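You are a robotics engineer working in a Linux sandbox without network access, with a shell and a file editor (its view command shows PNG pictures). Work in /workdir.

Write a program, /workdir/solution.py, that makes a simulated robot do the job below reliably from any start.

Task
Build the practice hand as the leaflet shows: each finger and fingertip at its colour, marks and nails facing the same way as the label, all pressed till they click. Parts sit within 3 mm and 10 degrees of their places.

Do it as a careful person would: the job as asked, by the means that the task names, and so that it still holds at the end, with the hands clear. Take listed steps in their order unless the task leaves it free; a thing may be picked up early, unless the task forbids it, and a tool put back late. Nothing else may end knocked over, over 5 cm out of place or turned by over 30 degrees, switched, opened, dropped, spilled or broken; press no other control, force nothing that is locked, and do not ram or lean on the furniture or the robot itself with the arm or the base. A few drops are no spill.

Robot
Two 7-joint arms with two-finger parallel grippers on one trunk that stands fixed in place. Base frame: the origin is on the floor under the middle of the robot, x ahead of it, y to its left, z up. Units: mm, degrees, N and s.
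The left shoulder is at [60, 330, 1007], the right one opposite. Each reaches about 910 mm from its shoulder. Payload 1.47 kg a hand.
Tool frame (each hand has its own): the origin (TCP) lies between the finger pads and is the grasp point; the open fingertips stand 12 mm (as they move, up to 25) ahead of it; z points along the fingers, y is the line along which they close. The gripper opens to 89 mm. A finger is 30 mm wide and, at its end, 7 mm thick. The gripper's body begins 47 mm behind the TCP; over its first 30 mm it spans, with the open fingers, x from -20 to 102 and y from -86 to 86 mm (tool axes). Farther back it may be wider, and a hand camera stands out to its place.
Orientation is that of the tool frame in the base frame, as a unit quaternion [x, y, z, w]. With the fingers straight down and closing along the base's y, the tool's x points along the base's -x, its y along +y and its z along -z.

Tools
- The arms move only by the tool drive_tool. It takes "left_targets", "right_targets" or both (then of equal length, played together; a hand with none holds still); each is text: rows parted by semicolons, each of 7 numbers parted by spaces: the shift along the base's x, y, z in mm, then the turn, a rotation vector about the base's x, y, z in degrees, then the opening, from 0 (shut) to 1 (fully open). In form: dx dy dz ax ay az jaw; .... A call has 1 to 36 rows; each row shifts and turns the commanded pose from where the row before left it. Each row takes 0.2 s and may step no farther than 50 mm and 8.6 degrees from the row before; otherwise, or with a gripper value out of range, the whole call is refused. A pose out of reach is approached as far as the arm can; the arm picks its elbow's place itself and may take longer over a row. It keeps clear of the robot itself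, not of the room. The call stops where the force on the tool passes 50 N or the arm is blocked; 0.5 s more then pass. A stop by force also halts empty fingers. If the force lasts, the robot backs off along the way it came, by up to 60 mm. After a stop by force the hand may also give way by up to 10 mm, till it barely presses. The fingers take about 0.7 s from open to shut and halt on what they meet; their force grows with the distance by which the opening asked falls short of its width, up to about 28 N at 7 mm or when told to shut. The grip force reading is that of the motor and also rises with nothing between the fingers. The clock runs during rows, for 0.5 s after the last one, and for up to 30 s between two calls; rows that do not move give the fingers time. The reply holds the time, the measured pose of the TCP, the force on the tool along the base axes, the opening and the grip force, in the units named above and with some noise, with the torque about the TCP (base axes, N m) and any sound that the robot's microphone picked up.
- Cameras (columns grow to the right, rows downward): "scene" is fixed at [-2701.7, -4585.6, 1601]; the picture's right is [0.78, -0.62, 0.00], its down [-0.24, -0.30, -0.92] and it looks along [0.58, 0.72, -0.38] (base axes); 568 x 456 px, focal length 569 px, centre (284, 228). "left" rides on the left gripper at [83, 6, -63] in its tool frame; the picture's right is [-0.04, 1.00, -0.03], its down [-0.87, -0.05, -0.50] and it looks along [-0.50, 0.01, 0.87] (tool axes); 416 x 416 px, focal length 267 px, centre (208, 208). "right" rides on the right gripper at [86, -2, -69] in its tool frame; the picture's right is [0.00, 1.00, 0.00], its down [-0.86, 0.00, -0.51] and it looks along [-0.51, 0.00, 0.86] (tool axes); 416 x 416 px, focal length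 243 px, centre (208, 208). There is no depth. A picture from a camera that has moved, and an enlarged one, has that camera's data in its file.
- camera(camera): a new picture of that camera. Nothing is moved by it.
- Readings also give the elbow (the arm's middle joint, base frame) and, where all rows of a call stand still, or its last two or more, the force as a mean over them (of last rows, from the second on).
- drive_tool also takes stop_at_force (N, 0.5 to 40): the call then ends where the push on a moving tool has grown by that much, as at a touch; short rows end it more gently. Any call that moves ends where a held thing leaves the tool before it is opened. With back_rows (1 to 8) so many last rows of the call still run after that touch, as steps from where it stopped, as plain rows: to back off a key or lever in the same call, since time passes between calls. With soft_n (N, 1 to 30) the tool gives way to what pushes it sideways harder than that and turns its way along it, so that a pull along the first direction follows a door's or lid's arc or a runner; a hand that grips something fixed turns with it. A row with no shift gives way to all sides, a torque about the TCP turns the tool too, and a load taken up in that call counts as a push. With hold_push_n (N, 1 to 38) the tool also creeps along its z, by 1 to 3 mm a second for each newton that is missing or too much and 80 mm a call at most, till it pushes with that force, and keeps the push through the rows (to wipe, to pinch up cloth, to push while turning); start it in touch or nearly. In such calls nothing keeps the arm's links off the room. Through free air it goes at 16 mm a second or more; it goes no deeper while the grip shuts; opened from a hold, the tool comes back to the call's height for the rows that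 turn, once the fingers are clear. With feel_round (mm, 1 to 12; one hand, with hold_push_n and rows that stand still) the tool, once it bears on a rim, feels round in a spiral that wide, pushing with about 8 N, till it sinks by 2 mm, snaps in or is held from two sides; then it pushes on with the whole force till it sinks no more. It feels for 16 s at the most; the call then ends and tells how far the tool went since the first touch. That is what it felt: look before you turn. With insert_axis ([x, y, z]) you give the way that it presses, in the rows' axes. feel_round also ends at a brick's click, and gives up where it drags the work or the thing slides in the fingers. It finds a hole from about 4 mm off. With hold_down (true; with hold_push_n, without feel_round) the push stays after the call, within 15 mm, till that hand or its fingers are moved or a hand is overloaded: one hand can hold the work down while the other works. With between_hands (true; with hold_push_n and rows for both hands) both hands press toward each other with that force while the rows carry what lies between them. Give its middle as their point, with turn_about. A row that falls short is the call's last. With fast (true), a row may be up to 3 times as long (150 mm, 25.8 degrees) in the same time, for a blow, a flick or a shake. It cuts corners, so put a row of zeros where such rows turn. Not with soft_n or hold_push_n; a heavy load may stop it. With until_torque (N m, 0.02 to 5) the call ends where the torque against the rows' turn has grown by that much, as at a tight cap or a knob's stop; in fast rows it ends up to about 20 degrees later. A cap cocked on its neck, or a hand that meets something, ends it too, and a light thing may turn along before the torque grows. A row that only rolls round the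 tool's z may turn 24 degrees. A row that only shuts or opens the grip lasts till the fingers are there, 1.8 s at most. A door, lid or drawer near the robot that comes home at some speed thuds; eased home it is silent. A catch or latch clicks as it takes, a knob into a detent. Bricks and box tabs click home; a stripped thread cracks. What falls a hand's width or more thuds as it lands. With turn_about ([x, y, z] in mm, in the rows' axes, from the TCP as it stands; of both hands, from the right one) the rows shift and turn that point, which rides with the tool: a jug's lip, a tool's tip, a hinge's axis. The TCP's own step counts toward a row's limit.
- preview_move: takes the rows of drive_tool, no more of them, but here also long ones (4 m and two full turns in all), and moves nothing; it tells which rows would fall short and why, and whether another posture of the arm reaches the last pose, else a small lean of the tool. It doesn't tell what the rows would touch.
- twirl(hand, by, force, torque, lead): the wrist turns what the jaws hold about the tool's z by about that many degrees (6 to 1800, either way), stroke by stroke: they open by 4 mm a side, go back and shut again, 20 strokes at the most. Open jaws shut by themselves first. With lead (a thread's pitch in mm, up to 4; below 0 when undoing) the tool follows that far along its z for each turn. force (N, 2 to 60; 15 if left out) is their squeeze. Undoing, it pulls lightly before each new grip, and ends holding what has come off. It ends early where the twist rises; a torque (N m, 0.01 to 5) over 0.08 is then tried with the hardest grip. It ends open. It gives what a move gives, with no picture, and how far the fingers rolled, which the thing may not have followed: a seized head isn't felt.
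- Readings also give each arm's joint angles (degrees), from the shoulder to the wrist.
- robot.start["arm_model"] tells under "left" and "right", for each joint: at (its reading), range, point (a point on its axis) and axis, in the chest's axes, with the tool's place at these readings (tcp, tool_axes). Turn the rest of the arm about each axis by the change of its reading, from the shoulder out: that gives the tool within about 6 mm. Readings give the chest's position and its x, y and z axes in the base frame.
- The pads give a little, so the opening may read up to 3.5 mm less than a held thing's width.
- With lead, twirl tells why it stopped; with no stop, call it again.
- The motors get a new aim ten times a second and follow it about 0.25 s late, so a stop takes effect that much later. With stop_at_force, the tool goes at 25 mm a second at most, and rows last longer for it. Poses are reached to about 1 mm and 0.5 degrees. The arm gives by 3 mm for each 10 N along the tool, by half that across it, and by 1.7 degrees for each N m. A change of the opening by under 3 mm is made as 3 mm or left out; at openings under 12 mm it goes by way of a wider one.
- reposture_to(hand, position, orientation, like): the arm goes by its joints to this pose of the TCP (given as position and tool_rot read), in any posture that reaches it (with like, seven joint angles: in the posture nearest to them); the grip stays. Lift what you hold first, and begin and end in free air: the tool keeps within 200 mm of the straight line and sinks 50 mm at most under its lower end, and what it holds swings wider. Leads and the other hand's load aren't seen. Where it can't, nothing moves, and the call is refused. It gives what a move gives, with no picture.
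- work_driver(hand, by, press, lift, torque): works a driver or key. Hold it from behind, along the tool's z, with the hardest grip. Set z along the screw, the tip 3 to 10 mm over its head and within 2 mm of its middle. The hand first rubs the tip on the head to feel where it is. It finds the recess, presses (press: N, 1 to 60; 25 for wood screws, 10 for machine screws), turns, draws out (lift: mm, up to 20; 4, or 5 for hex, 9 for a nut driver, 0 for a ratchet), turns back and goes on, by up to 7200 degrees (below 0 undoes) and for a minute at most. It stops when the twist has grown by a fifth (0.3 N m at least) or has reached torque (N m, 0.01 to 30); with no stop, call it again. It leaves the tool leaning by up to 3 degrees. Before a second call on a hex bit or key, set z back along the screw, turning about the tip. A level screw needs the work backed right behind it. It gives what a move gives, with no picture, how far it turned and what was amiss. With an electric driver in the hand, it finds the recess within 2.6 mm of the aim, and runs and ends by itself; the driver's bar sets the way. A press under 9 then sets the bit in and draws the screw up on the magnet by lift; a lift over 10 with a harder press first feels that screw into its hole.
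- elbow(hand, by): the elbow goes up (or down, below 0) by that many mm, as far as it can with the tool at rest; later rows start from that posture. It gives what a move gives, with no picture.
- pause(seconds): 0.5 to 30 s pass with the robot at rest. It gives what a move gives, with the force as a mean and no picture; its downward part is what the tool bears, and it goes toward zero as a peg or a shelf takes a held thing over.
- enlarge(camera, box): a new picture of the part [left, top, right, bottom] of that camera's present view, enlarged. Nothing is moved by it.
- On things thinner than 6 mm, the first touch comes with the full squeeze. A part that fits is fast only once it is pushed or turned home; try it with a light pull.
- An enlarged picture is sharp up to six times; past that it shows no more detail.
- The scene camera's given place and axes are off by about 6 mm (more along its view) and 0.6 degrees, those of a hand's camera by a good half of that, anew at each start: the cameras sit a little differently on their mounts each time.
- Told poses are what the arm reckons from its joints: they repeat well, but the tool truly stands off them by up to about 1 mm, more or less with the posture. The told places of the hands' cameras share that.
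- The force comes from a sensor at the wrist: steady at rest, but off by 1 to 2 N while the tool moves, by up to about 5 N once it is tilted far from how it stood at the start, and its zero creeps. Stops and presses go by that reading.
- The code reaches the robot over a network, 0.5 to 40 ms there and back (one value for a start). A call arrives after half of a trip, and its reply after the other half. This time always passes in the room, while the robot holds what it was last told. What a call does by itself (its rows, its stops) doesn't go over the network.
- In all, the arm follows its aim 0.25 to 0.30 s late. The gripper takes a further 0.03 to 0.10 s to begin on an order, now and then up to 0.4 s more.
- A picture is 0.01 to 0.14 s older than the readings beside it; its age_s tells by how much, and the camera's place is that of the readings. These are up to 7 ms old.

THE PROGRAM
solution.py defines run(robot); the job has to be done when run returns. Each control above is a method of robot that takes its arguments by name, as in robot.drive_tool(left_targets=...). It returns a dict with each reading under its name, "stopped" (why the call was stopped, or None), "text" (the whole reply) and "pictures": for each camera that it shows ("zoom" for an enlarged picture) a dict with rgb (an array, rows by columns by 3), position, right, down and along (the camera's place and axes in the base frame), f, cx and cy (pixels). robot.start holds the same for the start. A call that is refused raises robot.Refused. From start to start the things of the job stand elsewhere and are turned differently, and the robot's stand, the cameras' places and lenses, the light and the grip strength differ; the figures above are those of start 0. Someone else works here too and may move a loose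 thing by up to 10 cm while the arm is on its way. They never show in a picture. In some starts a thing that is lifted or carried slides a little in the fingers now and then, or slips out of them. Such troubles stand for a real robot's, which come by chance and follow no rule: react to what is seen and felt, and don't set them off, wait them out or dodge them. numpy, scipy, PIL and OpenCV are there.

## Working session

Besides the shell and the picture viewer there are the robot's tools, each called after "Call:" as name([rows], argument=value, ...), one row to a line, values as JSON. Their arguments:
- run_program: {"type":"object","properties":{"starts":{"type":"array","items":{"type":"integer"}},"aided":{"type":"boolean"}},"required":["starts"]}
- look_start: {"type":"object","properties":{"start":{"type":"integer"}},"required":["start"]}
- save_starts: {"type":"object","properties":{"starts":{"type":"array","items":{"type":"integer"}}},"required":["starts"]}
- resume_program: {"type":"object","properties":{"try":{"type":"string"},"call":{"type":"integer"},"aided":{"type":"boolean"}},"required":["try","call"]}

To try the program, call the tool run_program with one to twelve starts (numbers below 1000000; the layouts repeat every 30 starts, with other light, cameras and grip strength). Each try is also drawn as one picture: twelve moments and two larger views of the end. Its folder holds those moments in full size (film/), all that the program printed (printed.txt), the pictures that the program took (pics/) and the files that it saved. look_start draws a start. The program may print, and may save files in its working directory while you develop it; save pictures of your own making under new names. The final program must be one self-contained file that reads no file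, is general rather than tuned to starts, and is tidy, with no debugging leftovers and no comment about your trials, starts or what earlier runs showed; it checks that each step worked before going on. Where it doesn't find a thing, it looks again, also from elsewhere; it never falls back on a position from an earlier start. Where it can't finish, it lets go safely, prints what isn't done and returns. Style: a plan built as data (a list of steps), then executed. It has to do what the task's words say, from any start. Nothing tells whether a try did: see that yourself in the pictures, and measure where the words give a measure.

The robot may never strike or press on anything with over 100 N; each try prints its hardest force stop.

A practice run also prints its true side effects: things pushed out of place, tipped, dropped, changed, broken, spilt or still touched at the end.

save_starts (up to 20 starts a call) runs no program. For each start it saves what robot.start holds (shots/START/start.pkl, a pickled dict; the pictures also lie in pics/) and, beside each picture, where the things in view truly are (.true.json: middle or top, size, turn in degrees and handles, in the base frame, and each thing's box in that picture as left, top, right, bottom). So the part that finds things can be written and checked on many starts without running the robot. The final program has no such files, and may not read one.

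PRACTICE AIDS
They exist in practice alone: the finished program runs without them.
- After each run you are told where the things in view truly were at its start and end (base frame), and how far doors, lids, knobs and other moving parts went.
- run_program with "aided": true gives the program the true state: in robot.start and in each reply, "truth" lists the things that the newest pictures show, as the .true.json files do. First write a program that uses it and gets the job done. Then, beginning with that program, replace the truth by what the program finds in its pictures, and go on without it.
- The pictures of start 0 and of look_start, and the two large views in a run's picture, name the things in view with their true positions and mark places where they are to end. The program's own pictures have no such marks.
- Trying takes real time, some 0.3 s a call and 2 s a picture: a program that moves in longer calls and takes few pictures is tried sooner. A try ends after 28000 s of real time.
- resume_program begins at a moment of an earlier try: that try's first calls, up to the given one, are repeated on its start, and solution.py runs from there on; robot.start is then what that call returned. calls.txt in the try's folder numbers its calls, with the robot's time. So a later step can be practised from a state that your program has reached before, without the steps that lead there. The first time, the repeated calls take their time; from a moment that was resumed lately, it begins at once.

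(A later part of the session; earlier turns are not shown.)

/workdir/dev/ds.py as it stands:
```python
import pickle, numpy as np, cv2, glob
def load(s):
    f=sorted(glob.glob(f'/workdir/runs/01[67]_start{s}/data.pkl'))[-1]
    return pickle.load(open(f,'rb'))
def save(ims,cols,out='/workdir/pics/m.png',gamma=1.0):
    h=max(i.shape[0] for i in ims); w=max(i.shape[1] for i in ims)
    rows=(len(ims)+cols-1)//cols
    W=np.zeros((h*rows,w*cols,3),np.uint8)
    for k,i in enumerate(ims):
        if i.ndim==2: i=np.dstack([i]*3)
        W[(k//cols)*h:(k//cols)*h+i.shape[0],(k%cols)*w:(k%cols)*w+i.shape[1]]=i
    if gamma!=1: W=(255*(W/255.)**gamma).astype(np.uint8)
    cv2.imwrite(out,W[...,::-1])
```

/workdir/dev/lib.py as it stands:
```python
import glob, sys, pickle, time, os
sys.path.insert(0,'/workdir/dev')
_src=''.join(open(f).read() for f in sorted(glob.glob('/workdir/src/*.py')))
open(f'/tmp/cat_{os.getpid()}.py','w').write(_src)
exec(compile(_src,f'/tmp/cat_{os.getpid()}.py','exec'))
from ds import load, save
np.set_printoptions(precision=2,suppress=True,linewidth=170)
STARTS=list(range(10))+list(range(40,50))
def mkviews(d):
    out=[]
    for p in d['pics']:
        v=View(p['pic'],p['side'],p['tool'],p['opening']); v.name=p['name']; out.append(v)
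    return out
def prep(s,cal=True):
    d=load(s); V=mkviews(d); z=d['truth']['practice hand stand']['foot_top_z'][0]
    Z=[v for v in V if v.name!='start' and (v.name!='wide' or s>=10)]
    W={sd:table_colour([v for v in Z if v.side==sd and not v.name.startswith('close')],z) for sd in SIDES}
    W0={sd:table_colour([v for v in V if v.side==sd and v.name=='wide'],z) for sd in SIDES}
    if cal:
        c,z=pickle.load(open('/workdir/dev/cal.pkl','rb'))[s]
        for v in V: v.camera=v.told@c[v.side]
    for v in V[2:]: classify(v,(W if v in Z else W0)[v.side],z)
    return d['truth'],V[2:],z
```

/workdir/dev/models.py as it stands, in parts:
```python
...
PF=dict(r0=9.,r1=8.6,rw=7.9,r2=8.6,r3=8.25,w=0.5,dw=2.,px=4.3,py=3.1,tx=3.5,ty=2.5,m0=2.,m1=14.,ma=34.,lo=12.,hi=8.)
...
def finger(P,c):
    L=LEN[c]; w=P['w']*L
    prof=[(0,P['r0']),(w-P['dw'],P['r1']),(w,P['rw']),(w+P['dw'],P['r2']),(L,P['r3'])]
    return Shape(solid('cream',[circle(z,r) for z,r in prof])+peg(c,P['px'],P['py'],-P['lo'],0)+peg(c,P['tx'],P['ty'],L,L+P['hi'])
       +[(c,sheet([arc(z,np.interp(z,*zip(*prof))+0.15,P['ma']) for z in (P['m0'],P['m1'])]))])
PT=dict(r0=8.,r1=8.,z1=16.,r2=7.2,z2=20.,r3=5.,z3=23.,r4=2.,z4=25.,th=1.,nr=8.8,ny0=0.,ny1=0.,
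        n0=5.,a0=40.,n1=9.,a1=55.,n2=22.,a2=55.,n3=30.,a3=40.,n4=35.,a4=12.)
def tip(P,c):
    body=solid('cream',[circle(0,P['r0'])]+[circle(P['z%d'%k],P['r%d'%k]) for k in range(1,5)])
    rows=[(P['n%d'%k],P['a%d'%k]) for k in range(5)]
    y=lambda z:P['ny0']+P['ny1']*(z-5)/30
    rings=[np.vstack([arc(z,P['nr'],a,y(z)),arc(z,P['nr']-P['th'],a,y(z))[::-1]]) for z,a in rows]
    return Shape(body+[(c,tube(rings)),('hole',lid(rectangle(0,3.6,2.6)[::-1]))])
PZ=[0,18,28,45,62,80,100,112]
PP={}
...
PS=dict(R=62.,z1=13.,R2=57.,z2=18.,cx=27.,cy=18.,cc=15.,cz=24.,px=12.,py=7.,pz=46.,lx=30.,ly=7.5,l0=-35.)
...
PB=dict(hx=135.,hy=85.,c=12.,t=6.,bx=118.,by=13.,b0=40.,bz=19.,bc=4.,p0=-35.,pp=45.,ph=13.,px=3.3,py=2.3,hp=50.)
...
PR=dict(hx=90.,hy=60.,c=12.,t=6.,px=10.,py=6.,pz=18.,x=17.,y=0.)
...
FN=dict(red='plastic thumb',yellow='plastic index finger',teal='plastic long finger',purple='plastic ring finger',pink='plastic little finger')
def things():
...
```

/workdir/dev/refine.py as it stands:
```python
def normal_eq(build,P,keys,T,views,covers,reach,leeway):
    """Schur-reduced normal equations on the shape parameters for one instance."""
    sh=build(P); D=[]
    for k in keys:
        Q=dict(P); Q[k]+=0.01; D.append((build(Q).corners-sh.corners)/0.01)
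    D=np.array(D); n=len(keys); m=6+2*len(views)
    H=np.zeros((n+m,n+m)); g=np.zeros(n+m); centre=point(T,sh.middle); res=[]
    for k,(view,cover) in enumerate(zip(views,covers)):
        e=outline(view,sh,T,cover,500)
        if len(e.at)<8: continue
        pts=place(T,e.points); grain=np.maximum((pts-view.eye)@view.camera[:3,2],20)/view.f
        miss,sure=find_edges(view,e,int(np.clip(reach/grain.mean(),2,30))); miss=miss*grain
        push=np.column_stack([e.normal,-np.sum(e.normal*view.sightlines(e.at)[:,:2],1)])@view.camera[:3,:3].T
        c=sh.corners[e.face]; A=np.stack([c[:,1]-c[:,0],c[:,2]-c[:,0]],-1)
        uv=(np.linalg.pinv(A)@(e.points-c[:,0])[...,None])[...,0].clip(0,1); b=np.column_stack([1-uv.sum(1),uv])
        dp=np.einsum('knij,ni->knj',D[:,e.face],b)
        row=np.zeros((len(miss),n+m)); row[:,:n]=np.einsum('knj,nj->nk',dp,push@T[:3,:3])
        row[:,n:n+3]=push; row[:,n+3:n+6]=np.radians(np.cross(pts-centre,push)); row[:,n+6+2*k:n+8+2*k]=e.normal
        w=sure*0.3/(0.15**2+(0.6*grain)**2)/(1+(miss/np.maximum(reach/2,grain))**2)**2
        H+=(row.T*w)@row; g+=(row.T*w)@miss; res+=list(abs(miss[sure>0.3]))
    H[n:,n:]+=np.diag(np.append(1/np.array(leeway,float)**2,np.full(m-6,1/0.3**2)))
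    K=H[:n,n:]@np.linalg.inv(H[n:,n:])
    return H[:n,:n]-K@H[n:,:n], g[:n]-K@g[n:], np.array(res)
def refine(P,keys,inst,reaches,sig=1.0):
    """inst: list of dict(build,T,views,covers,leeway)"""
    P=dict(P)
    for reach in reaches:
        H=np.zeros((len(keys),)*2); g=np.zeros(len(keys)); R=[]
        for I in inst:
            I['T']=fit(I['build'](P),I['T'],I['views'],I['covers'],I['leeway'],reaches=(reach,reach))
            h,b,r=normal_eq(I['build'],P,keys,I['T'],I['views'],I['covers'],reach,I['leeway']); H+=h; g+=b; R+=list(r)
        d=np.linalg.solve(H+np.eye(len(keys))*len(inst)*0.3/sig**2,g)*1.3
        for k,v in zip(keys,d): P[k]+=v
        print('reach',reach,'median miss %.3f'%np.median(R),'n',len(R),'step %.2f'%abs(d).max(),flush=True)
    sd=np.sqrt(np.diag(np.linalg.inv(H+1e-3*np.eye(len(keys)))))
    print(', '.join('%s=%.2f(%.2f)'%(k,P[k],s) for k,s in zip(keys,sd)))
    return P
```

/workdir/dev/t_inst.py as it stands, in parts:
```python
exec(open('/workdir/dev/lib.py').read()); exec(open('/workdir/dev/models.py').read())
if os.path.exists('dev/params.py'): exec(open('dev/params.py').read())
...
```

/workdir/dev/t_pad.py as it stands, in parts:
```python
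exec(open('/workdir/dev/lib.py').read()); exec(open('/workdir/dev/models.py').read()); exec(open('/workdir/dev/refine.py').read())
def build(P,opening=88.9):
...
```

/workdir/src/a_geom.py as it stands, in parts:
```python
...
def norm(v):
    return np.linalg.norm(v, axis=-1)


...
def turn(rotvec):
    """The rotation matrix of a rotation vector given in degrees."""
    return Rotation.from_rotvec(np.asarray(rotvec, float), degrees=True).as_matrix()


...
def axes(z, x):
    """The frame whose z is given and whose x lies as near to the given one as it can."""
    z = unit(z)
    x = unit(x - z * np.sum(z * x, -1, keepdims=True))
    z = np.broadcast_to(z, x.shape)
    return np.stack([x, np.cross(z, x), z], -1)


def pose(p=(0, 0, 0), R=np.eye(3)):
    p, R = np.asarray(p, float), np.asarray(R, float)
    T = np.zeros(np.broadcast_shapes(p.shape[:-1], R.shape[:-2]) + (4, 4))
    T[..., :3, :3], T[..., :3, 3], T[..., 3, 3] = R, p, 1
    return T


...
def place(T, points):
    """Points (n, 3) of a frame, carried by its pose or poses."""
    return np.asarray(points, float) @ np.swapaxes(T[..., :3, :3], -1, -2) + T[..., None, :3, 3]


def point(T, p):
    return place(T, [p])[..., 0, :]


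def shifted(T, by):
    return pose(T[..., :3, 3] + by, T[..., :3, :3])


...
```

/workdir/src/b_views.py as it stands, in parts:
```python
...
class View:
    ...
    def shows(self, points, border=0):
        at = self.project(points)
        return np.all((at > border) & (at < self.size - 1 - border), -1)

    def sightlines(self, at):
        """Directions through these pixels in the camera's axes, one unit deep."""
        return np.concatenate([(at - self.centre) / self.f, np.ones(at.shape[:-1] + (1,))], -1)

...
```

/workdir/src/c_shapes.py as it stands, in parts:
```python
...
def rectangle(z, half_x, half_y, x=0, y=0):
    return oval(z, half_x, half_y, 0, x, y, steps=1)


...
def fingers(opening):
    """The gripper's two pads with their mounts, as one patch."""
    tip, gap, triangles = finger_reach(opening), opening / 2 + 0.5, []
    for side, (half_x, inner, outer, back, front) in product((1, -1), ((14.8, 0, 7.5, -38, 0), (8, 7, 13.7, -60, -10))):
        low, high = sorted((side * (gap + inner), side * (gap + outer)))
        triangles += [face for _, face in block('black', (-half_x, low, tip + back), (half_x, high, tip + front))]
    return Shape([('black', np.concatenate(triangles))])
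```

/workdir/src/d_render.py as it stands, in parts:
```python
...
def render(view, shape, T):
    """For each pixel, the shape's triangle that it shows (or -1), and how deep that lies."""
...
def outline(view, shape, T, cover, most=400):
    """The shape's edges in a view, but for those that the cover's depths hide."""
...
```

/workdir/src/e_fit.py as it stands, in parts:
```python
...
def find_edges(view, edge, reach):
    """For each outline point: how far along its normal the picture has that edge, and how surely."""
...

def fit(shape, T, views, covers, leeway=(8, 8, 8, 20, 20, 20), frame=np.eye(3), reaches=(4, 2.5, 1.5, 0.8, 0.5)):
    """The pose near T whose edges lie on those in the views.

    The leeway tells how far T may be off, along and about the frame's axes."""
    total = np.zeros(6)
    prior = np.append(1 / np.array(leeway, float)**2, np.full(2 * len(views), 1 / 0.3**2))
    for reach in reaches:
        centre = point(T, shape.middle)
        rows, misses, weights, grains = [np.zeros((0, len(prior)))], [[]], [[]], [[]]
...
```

View /workdir/pics/m2.png

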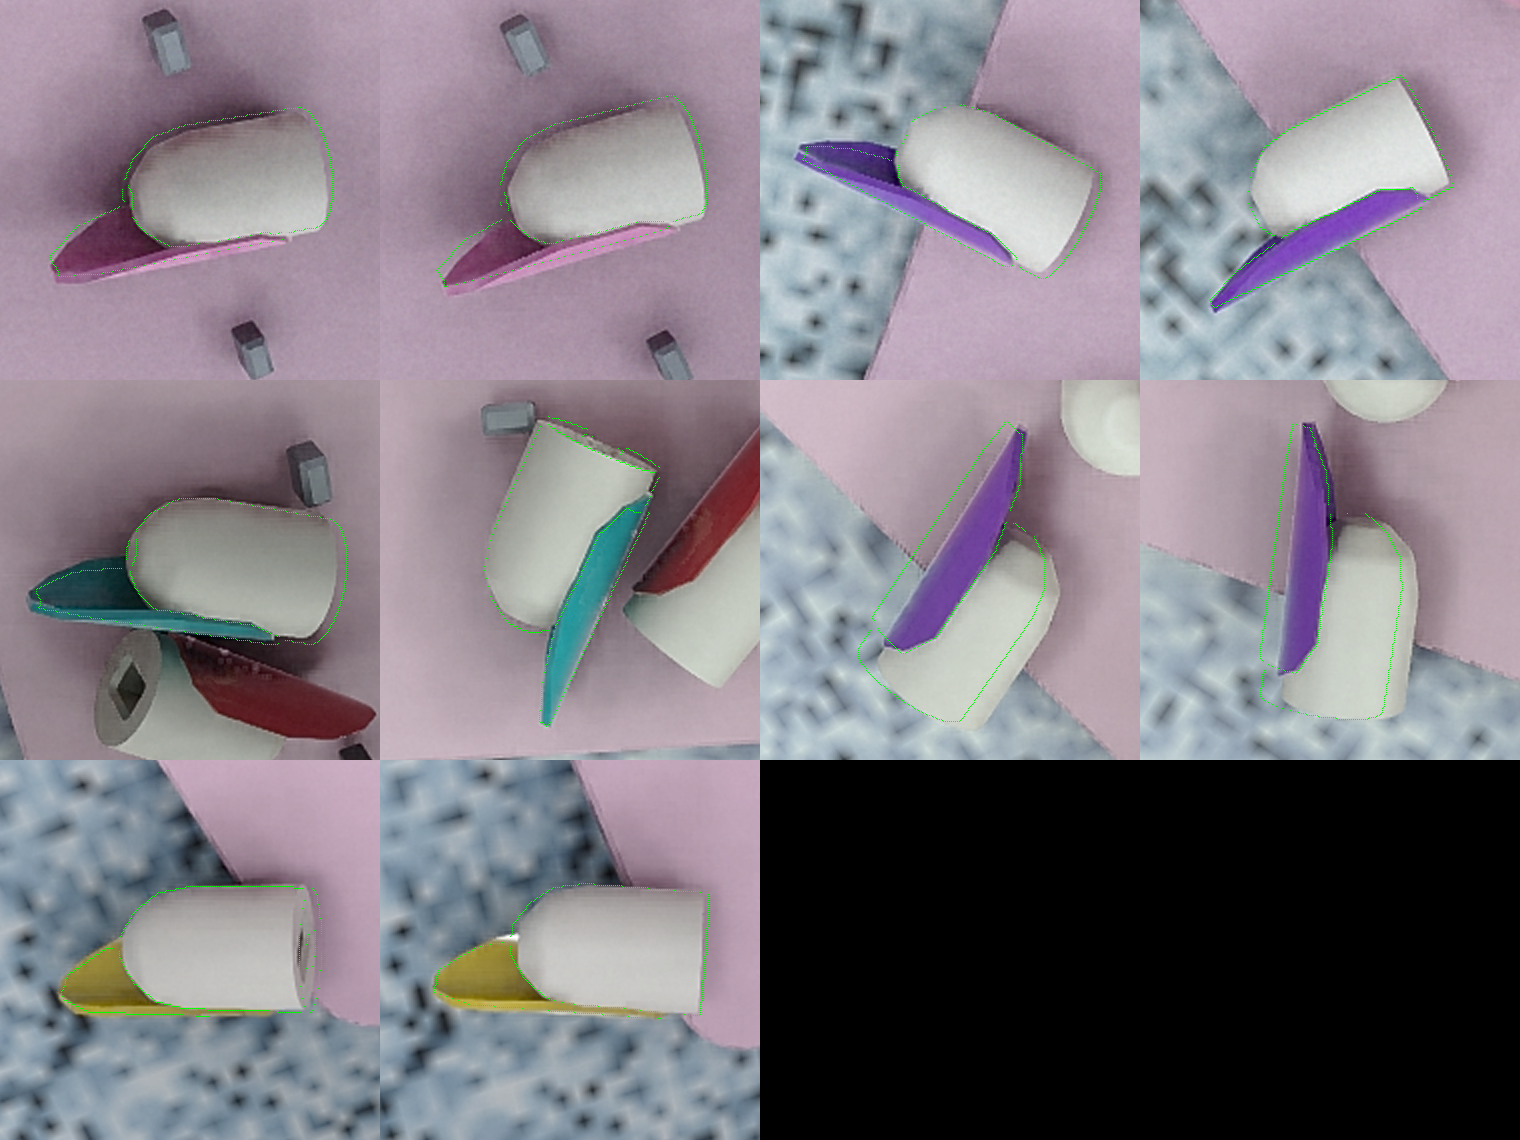

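View /workdir/pics/m.png

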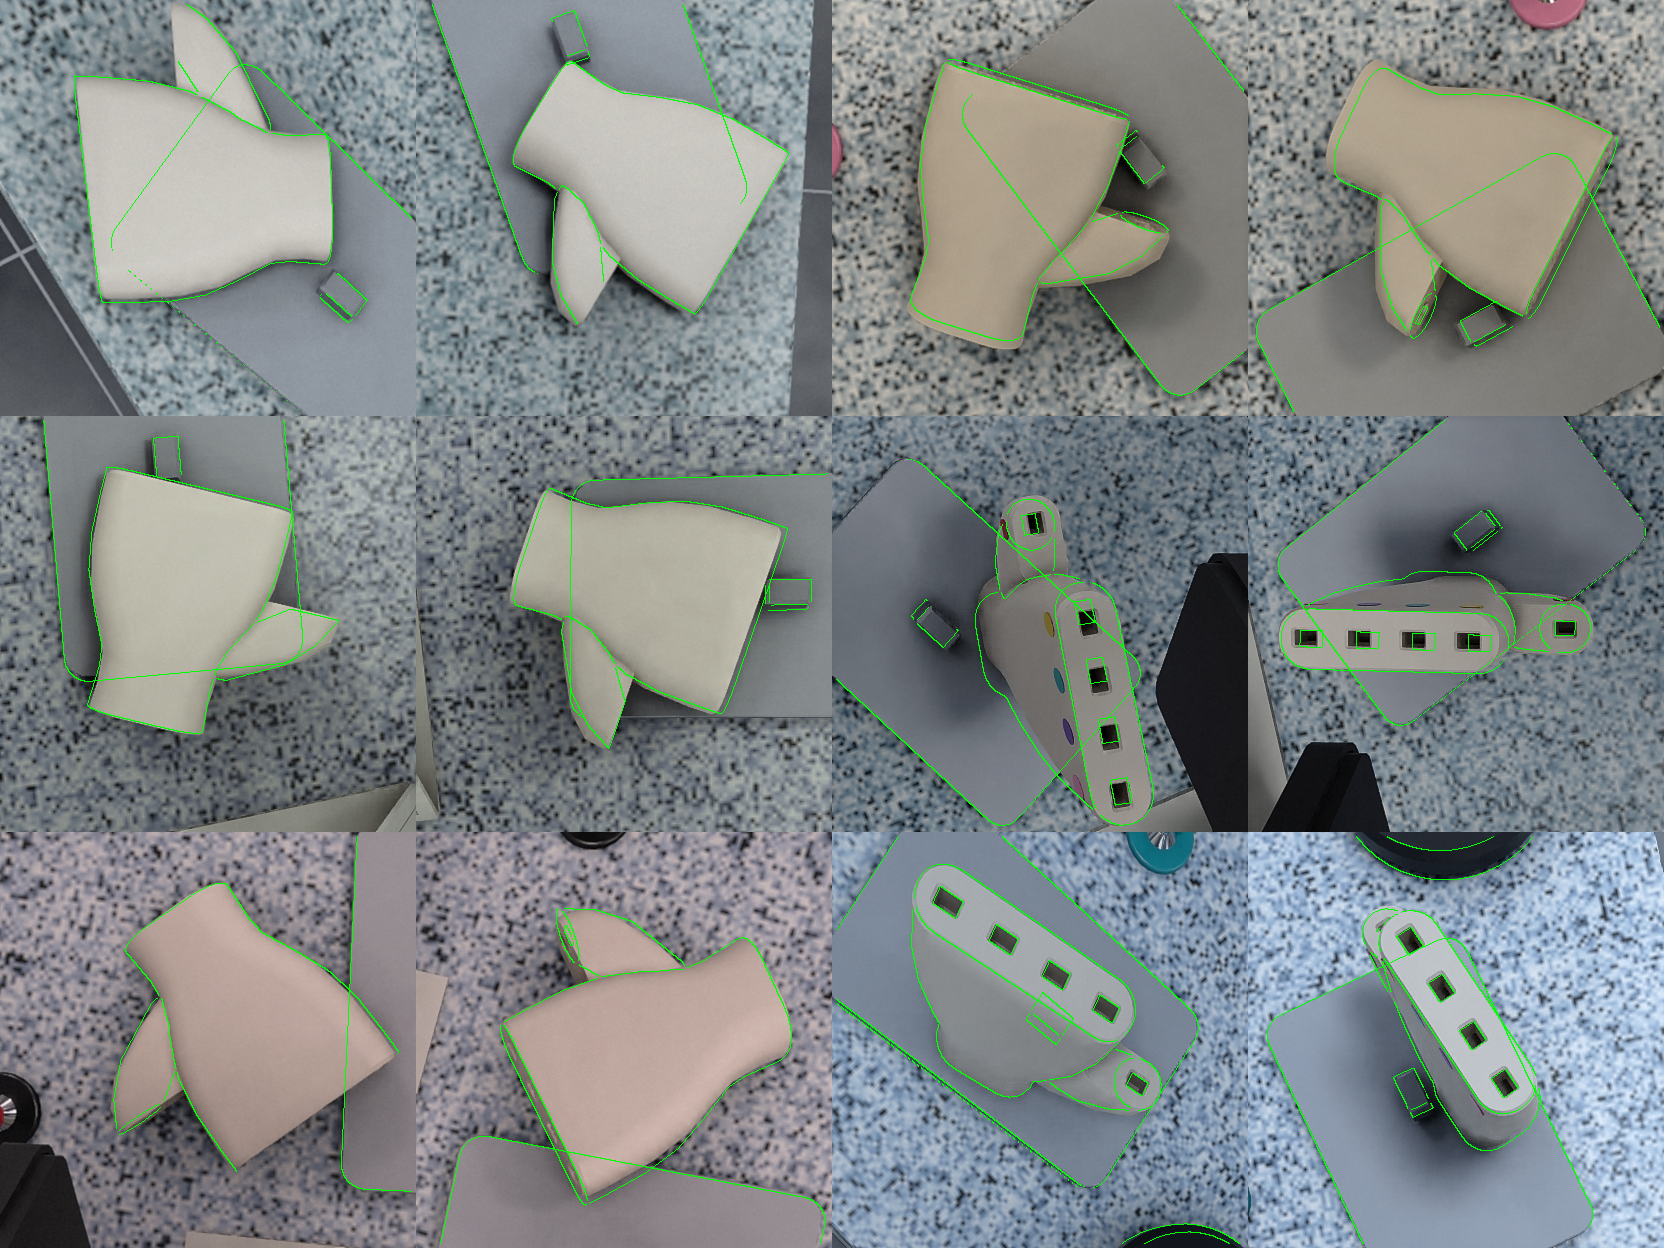

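```bash
cd /workdir && python - <<'EOF'
s=open('src/e_fit.py').read()
a=s.index("def fit(shape")
s=s[:a]+'''def fit(shape, T, views, covers, leeway=(8, 8, 8, 20, 20, 20), frame=np.eye(3), reaches=(4, 4, 2.5, 1.5, 0.9, 0.6)):
    """The pose near T whose edges lie on those in the views.

    The leeway tells how far T may be off, along and about the frame's axes. Each view may be off a little, too."""
    slips = [0.1 + norm(point(T, shape.middle) - view.eye) / 600 for view in views]
    prior = 1 / np.append(leeway, np.repeat(slips, 2))**2
    total = np.zeros(len(prior))
    for reach in reaches:
        centre = point(T, shape.middle)
        rows, misses, weights, grains = [np.zeros((0, len(prior)))], [[]], [[]], [[]]
        for k, (view, cover) in enumerate(zip(views, covers)):
            own = slice(6 + 2 * k, 8 + 2 * k)
            edge = outline(view, shape, shifted(T, view.camera[:3, :2] @ total[own]), cover)
            if len(edge.at) < 8:
                continue
            points = place(T, edge.points)
            grain = np.maximum((points - view.eye) @ view.camera[:3, 2], 20) / view.f
            miss, sure = find_edges(view, edge, int(np.clip(reach / grain.mean(), 2, 36)))
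            slope = -np.sum(edge.normal * view.sightlines(edge.at)[:, :2], 1)
            push = np.column_stack([edge.normal, slope]) @ view.camera[:3, :3].T
            row = np.zeros((len(miss), len(prior)))
            row[:, :3], row[:, 3:6] = push @ frame, np.radians(np.cross(points - centre, push) @ frame)
            row[:, own] = edge.normal
            rows.append(row), misses.append(miss * grain), grains.append(grain)
            weights.append(sure * 0.2 / (0.15**2 + (0.6 * grain)**2 + (0.1 * reach)**2))
        rows, misses, weights, grains = (np.concatenate(values) for values in (rows, misses, weights, grains))
        step = np.zeros(len(prior))
        for tightness in (0.5, 1, 2, 3, 4):
            weighted = rows.T * weights / (1 + ((misses - rows @ step) / np.maximum(reach / tightness, grains))**2)
            step = np.linalg.solve(weighted @ rows + np.diag(prior), weighted @ misses - prior * total)
        total += step
        R = turn(frame @ step[3:6]) @ T[:3, :3]
        T = pose(centre + frame @ step[:3] - R @ shape.middle, R)
    global SHIFTS; SHIFTS=total[6:].reshape(-1,2)
    return T
'''
open('src/e_fit.py','w').write(s)
s=open('dev/refine.py').read()
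s=s.replace("e=outline(view,sh,T,cover,500)","e=outline(view,sh,shifted(T,view.camera[:3,:2]@SHIFTS[k]),cover,500)").replace("np.full(m-6,1/0.3**2)","np.full(m-6,1/0.6**2)").replace("reaches=(reach,reach))","reaches=(max(reach,1.5),reach,reach))")
open('dev/refine.py','w').write(s)
s=open('dev/models.py').read()
s=s.replace("n0=5.,a0=40.,n1=9.,a1=55.,n2=22.,a2=55.,n3=30.,a3=40.,n4=35.,a4=12.)","n0=5.,a0=30.,n1=9.,a1=52.,n2=17.,a2=57.,n3=26.,a3=54.,n4=32.,a4=36.,n5=35.,a5=12.)").replace("for k in range(5)]\n    y=","for k in range(6)]\n    y=")
s=s.replace("rectangle(0,3.6,2.6)","rectangle(0,P['sx'],P['sy'])").replace("PT=dict(","PT=dict(sx=3.6,sy=2.6,")
open('dev/models.py','w').write(s)
EOF
cat > dev/t_ref.py <<'EOF'
exec(open('/workdir/dev/lib.py').read()); exec(open('/workdir/dev/models.py').read()); exec(open('/workdir/dev/refine.py').read())
if os.path.exists('dev/params.py'): exec(open('dev/params.py').read())
TH={t.name:t for t in things()}
for what in sys.argv[1:]:
    inst=[]
    for s in STARTS:
        tr,V,z=prep(s); I=pickle.load(open(f'dev/inst_{s}.pkl','rb'))
        def add(name,build,vs,lee=(8,8,8,20,20,20)):
            if name not in I or not vs or norm(point(I[name],TH[name].shape.middle)-tr[name]['centre'])>(3.5 if TH[name].round else 5): return
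            cs=[]
            for v in vs:
                c=render(v,fingers(v.opening),v.tool)[1]
                for m in I:
                    if m!=name and v.shows(I[m][:3,3],-200): c=np.minimum(c,render(v,TH[m].shape,I[m])[1]+1)
                cs.append(c.astype(np.float16))
            inst.append(dict(build=build,T=I[name],views=vs,covers=cs,leeway=lee))
        for c in COLOURS:
            if what=='PT': add(c+' fingertip',lambda P,c=c:tip(P,c),[v for v in V if v.name=='close '+c+' fingertip'])
            if what=='PF': add(FN[c],lambda P,c=c:finger(P,c),[v for v in V if v.name=='close '+FN[c]])
        if what=='PP': add('plastic palm',palm,[v for v in V if v.name=='palm'])
        if what=='PS': add('practice hand stand',stand,[v for v in V if v.name=='stand'],(8,8,1,.1,.1,10))
        if what=='PB': add('pink parts board',board,[v for v in V if v.name=='board'][:4],(8,8,1,.1,.1,10))
        if what=='PR': add('grey parts board',greyboard,[v for v in V if v.name=='palm'],(8,8,1,.1,.1,10))
    P=globals()[what]
    fixed=dict(PT=['n5'],PF=['lo','hi'],PP=['dz','dr','sz'],PS=['R','pz'],PB=['hx','t','bz'],PR=['hx','hy','t','pz'])[what]
    print(what,len(inst))
    P=refine(P,[k for k in P if k not in fixed],inst,dict(PB=[5,4,3,2,1.5,1],PR=[5,4,3,2,1.5,1],PS=[4,3,2,1.5,1,1],PP=[3,2,2,1.5,1,1]).get(what,[2,1.5,1,1,.7,.6,.5]))
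    open('dev/params.py','a').write('%s.update(%r)\n'%(what,{k:round(float(v),2) for k,v in P.items()}))
EOF
export OMP_NUM_THREADS=1 OPENBLAS_NUM_THREADS=1; python dev/t_inst.py 0 1 2 3 4 5 6 7 8 9 >/tmp/a & python dev/t_inst.py 40 41 42 43 44 45 46 47 48 49 > /tmp/b; wait; (python dev/t_ref.py PT PS PR >/tmp/a 2>&1 & python dev/t_ref.py PF PP PB > /tmp/b 2>&1; wait); cat /tmp/a /tmp/b | grep -v "^reach [2-5]"
```

```text
PT 35
reach 1.5 median miss 0.076 n 5199 step 0.48
reach 1 median miss 0.080 n 4037 step 0.32
reach 1 median miss 0.085 n 2836 step 0.35
reach 0.7 median miss 0.073 n 2678 step 0.28
reach 0.6 median miss 0.073 n 2705 step 0.25
reach 0.5 median miss 0.072 n 2603 step 0.22
sx=3.15(0.42), sy=2.13(0.12), r0=7.33(0.21), r1=7.97(0.43), z1=14.14(0.40), r2=6.15(0.26), z2=20.55(0.31), r3=3.61(0.20), z3=23.01(0.16), r4=2.69(0.08), z4=23.19(0.17), th=-0.15(0.49), nr=7.26(0.71), ny0=0.11(1.58), ny1=0.02(1.79), n0=4.13(31.62), a0=29.39(31.62), n1=8.79(31.62), a1=53.16(31.62), n2=16.29(0.19), a2=56.51(6.78), n3=24.27(0.47), a3=53.71(4.99), n4=31.86(4.86), a4=35.95(14.86), a5=12.05(23.70)
PS 20
reach 1.5 median miss 0.132 n 16418 step 0.59
reach 1 median miss 0.123 n 16207 step 0.34
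reach 1 median miss 0.119 n 15904 step 0.21
z1=14.35(0.11), R2=58.25(0.02), z2=18.01(0.09), cx=28.98(0.06), cy=19.96(0.05), cc=17.94(0.18), cz=22.67(0.14), px=10.77(0.10), py=5.51(0.06), lx=32.34(0.03), ly=8.28(0.01), l0=-36.11(0.02)
PR 20
reach 1.5 median miss 0.199 n 3925 step 0.11
reach 1 median miss 0.200 n 3954 step 0.07
c=11.66(0.19), px=8.43(0.16), py=4.88(0.08), x=16.95(0.18), y=0.26(0.09)
PF 40
reach 1.5 median miss 0.156 n 8717 step 1.10
reach 1 median miss 0.113 n 8416 step 0.65
reach 1 median miss 0.111 n 8415 step 0.60
reach 0.7 median miss 0.093 n 8174 step 0.26
reach 0.6 median miss 0.089 n 8114 step 0.25
reach 0.5 median miss 0.082 n 8104 step 0.19
r0=9.20(0.04), r1=8.66(0.04), rw=9.10(0.08), r2=9.03(0.05), r3=8.09(0.02), w=0.48(0.01), dw=1.50(0.24), px=4.16(0.04), py=3.04(0.03), tx=3.33(0.03), ty=1.93(0.02), m0=2.29(0.06), m1=14.25(0.06), ma=38.48(0.48)
PP 9
reach 1.5 median miss 0.173 n 2367 step 0.42
reach 1 median miss 0.157 n 2416 step 0.31
reach 1 median miss 0.169 n 2388 step 0.45
x0=29.04(1.42), y0=19.57(2.79), c0=15.37(2.91), x18=28.74(4.79), y18=18.41(15.97), c18=15.53(24.31), x28=27.31(0.65), y28=16.59(1.98), c28=16.60(3.12), x45=36.19(1.20), y45=16.23(2.19), c45=15.73(5.19), x62=42.50(0.80), y62=16.07(0.99), c62=14.39(2.87), x80=46.38(0.49), y80=14.76(0.44), c80=14.98(31.62), x100=47.08(1.13), y100=13.26(0.51), c100=12.26(2.75), x112=47.36(0.13), y112=11.62(0.05), c112=11.74(31.62), tc26=-25.27(1.10), tx26=9.54(1.41), ty26=5.79(1.16), tc40=-41.90(3.60), tx40=18.18(3.65), ty40=12.29(1.15), tc52=-53.21(21.89), tx52=18.78(21.89), ty52=12.62(1.33), tc66=-65.92(0.30), tx66=13.11(0.32), ty66=10.89(0.22), sx=4.60(31.62), sy=3.40(31.62), pitch=23.00(31.62), thx=-68.00(31.62), thz=67.72(0.28)
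PB 20
reach 1.5 median miss 0.290 n 4687 step 0.22
reach 1 median miss 0.291 n 4672 step 0.19
hy=86.20(0.57), c=10.45(0.83), bx=117.59(0.10), by=11.52(0.02), b0=38.10(0.16), bc=1.93(0.22), p0=-37.30(0.32), pp=45.20(0.35), ph=12.52(1.09), px=3.09(0.58), py=1.53(0.32), hp=50.00(31.62)
```

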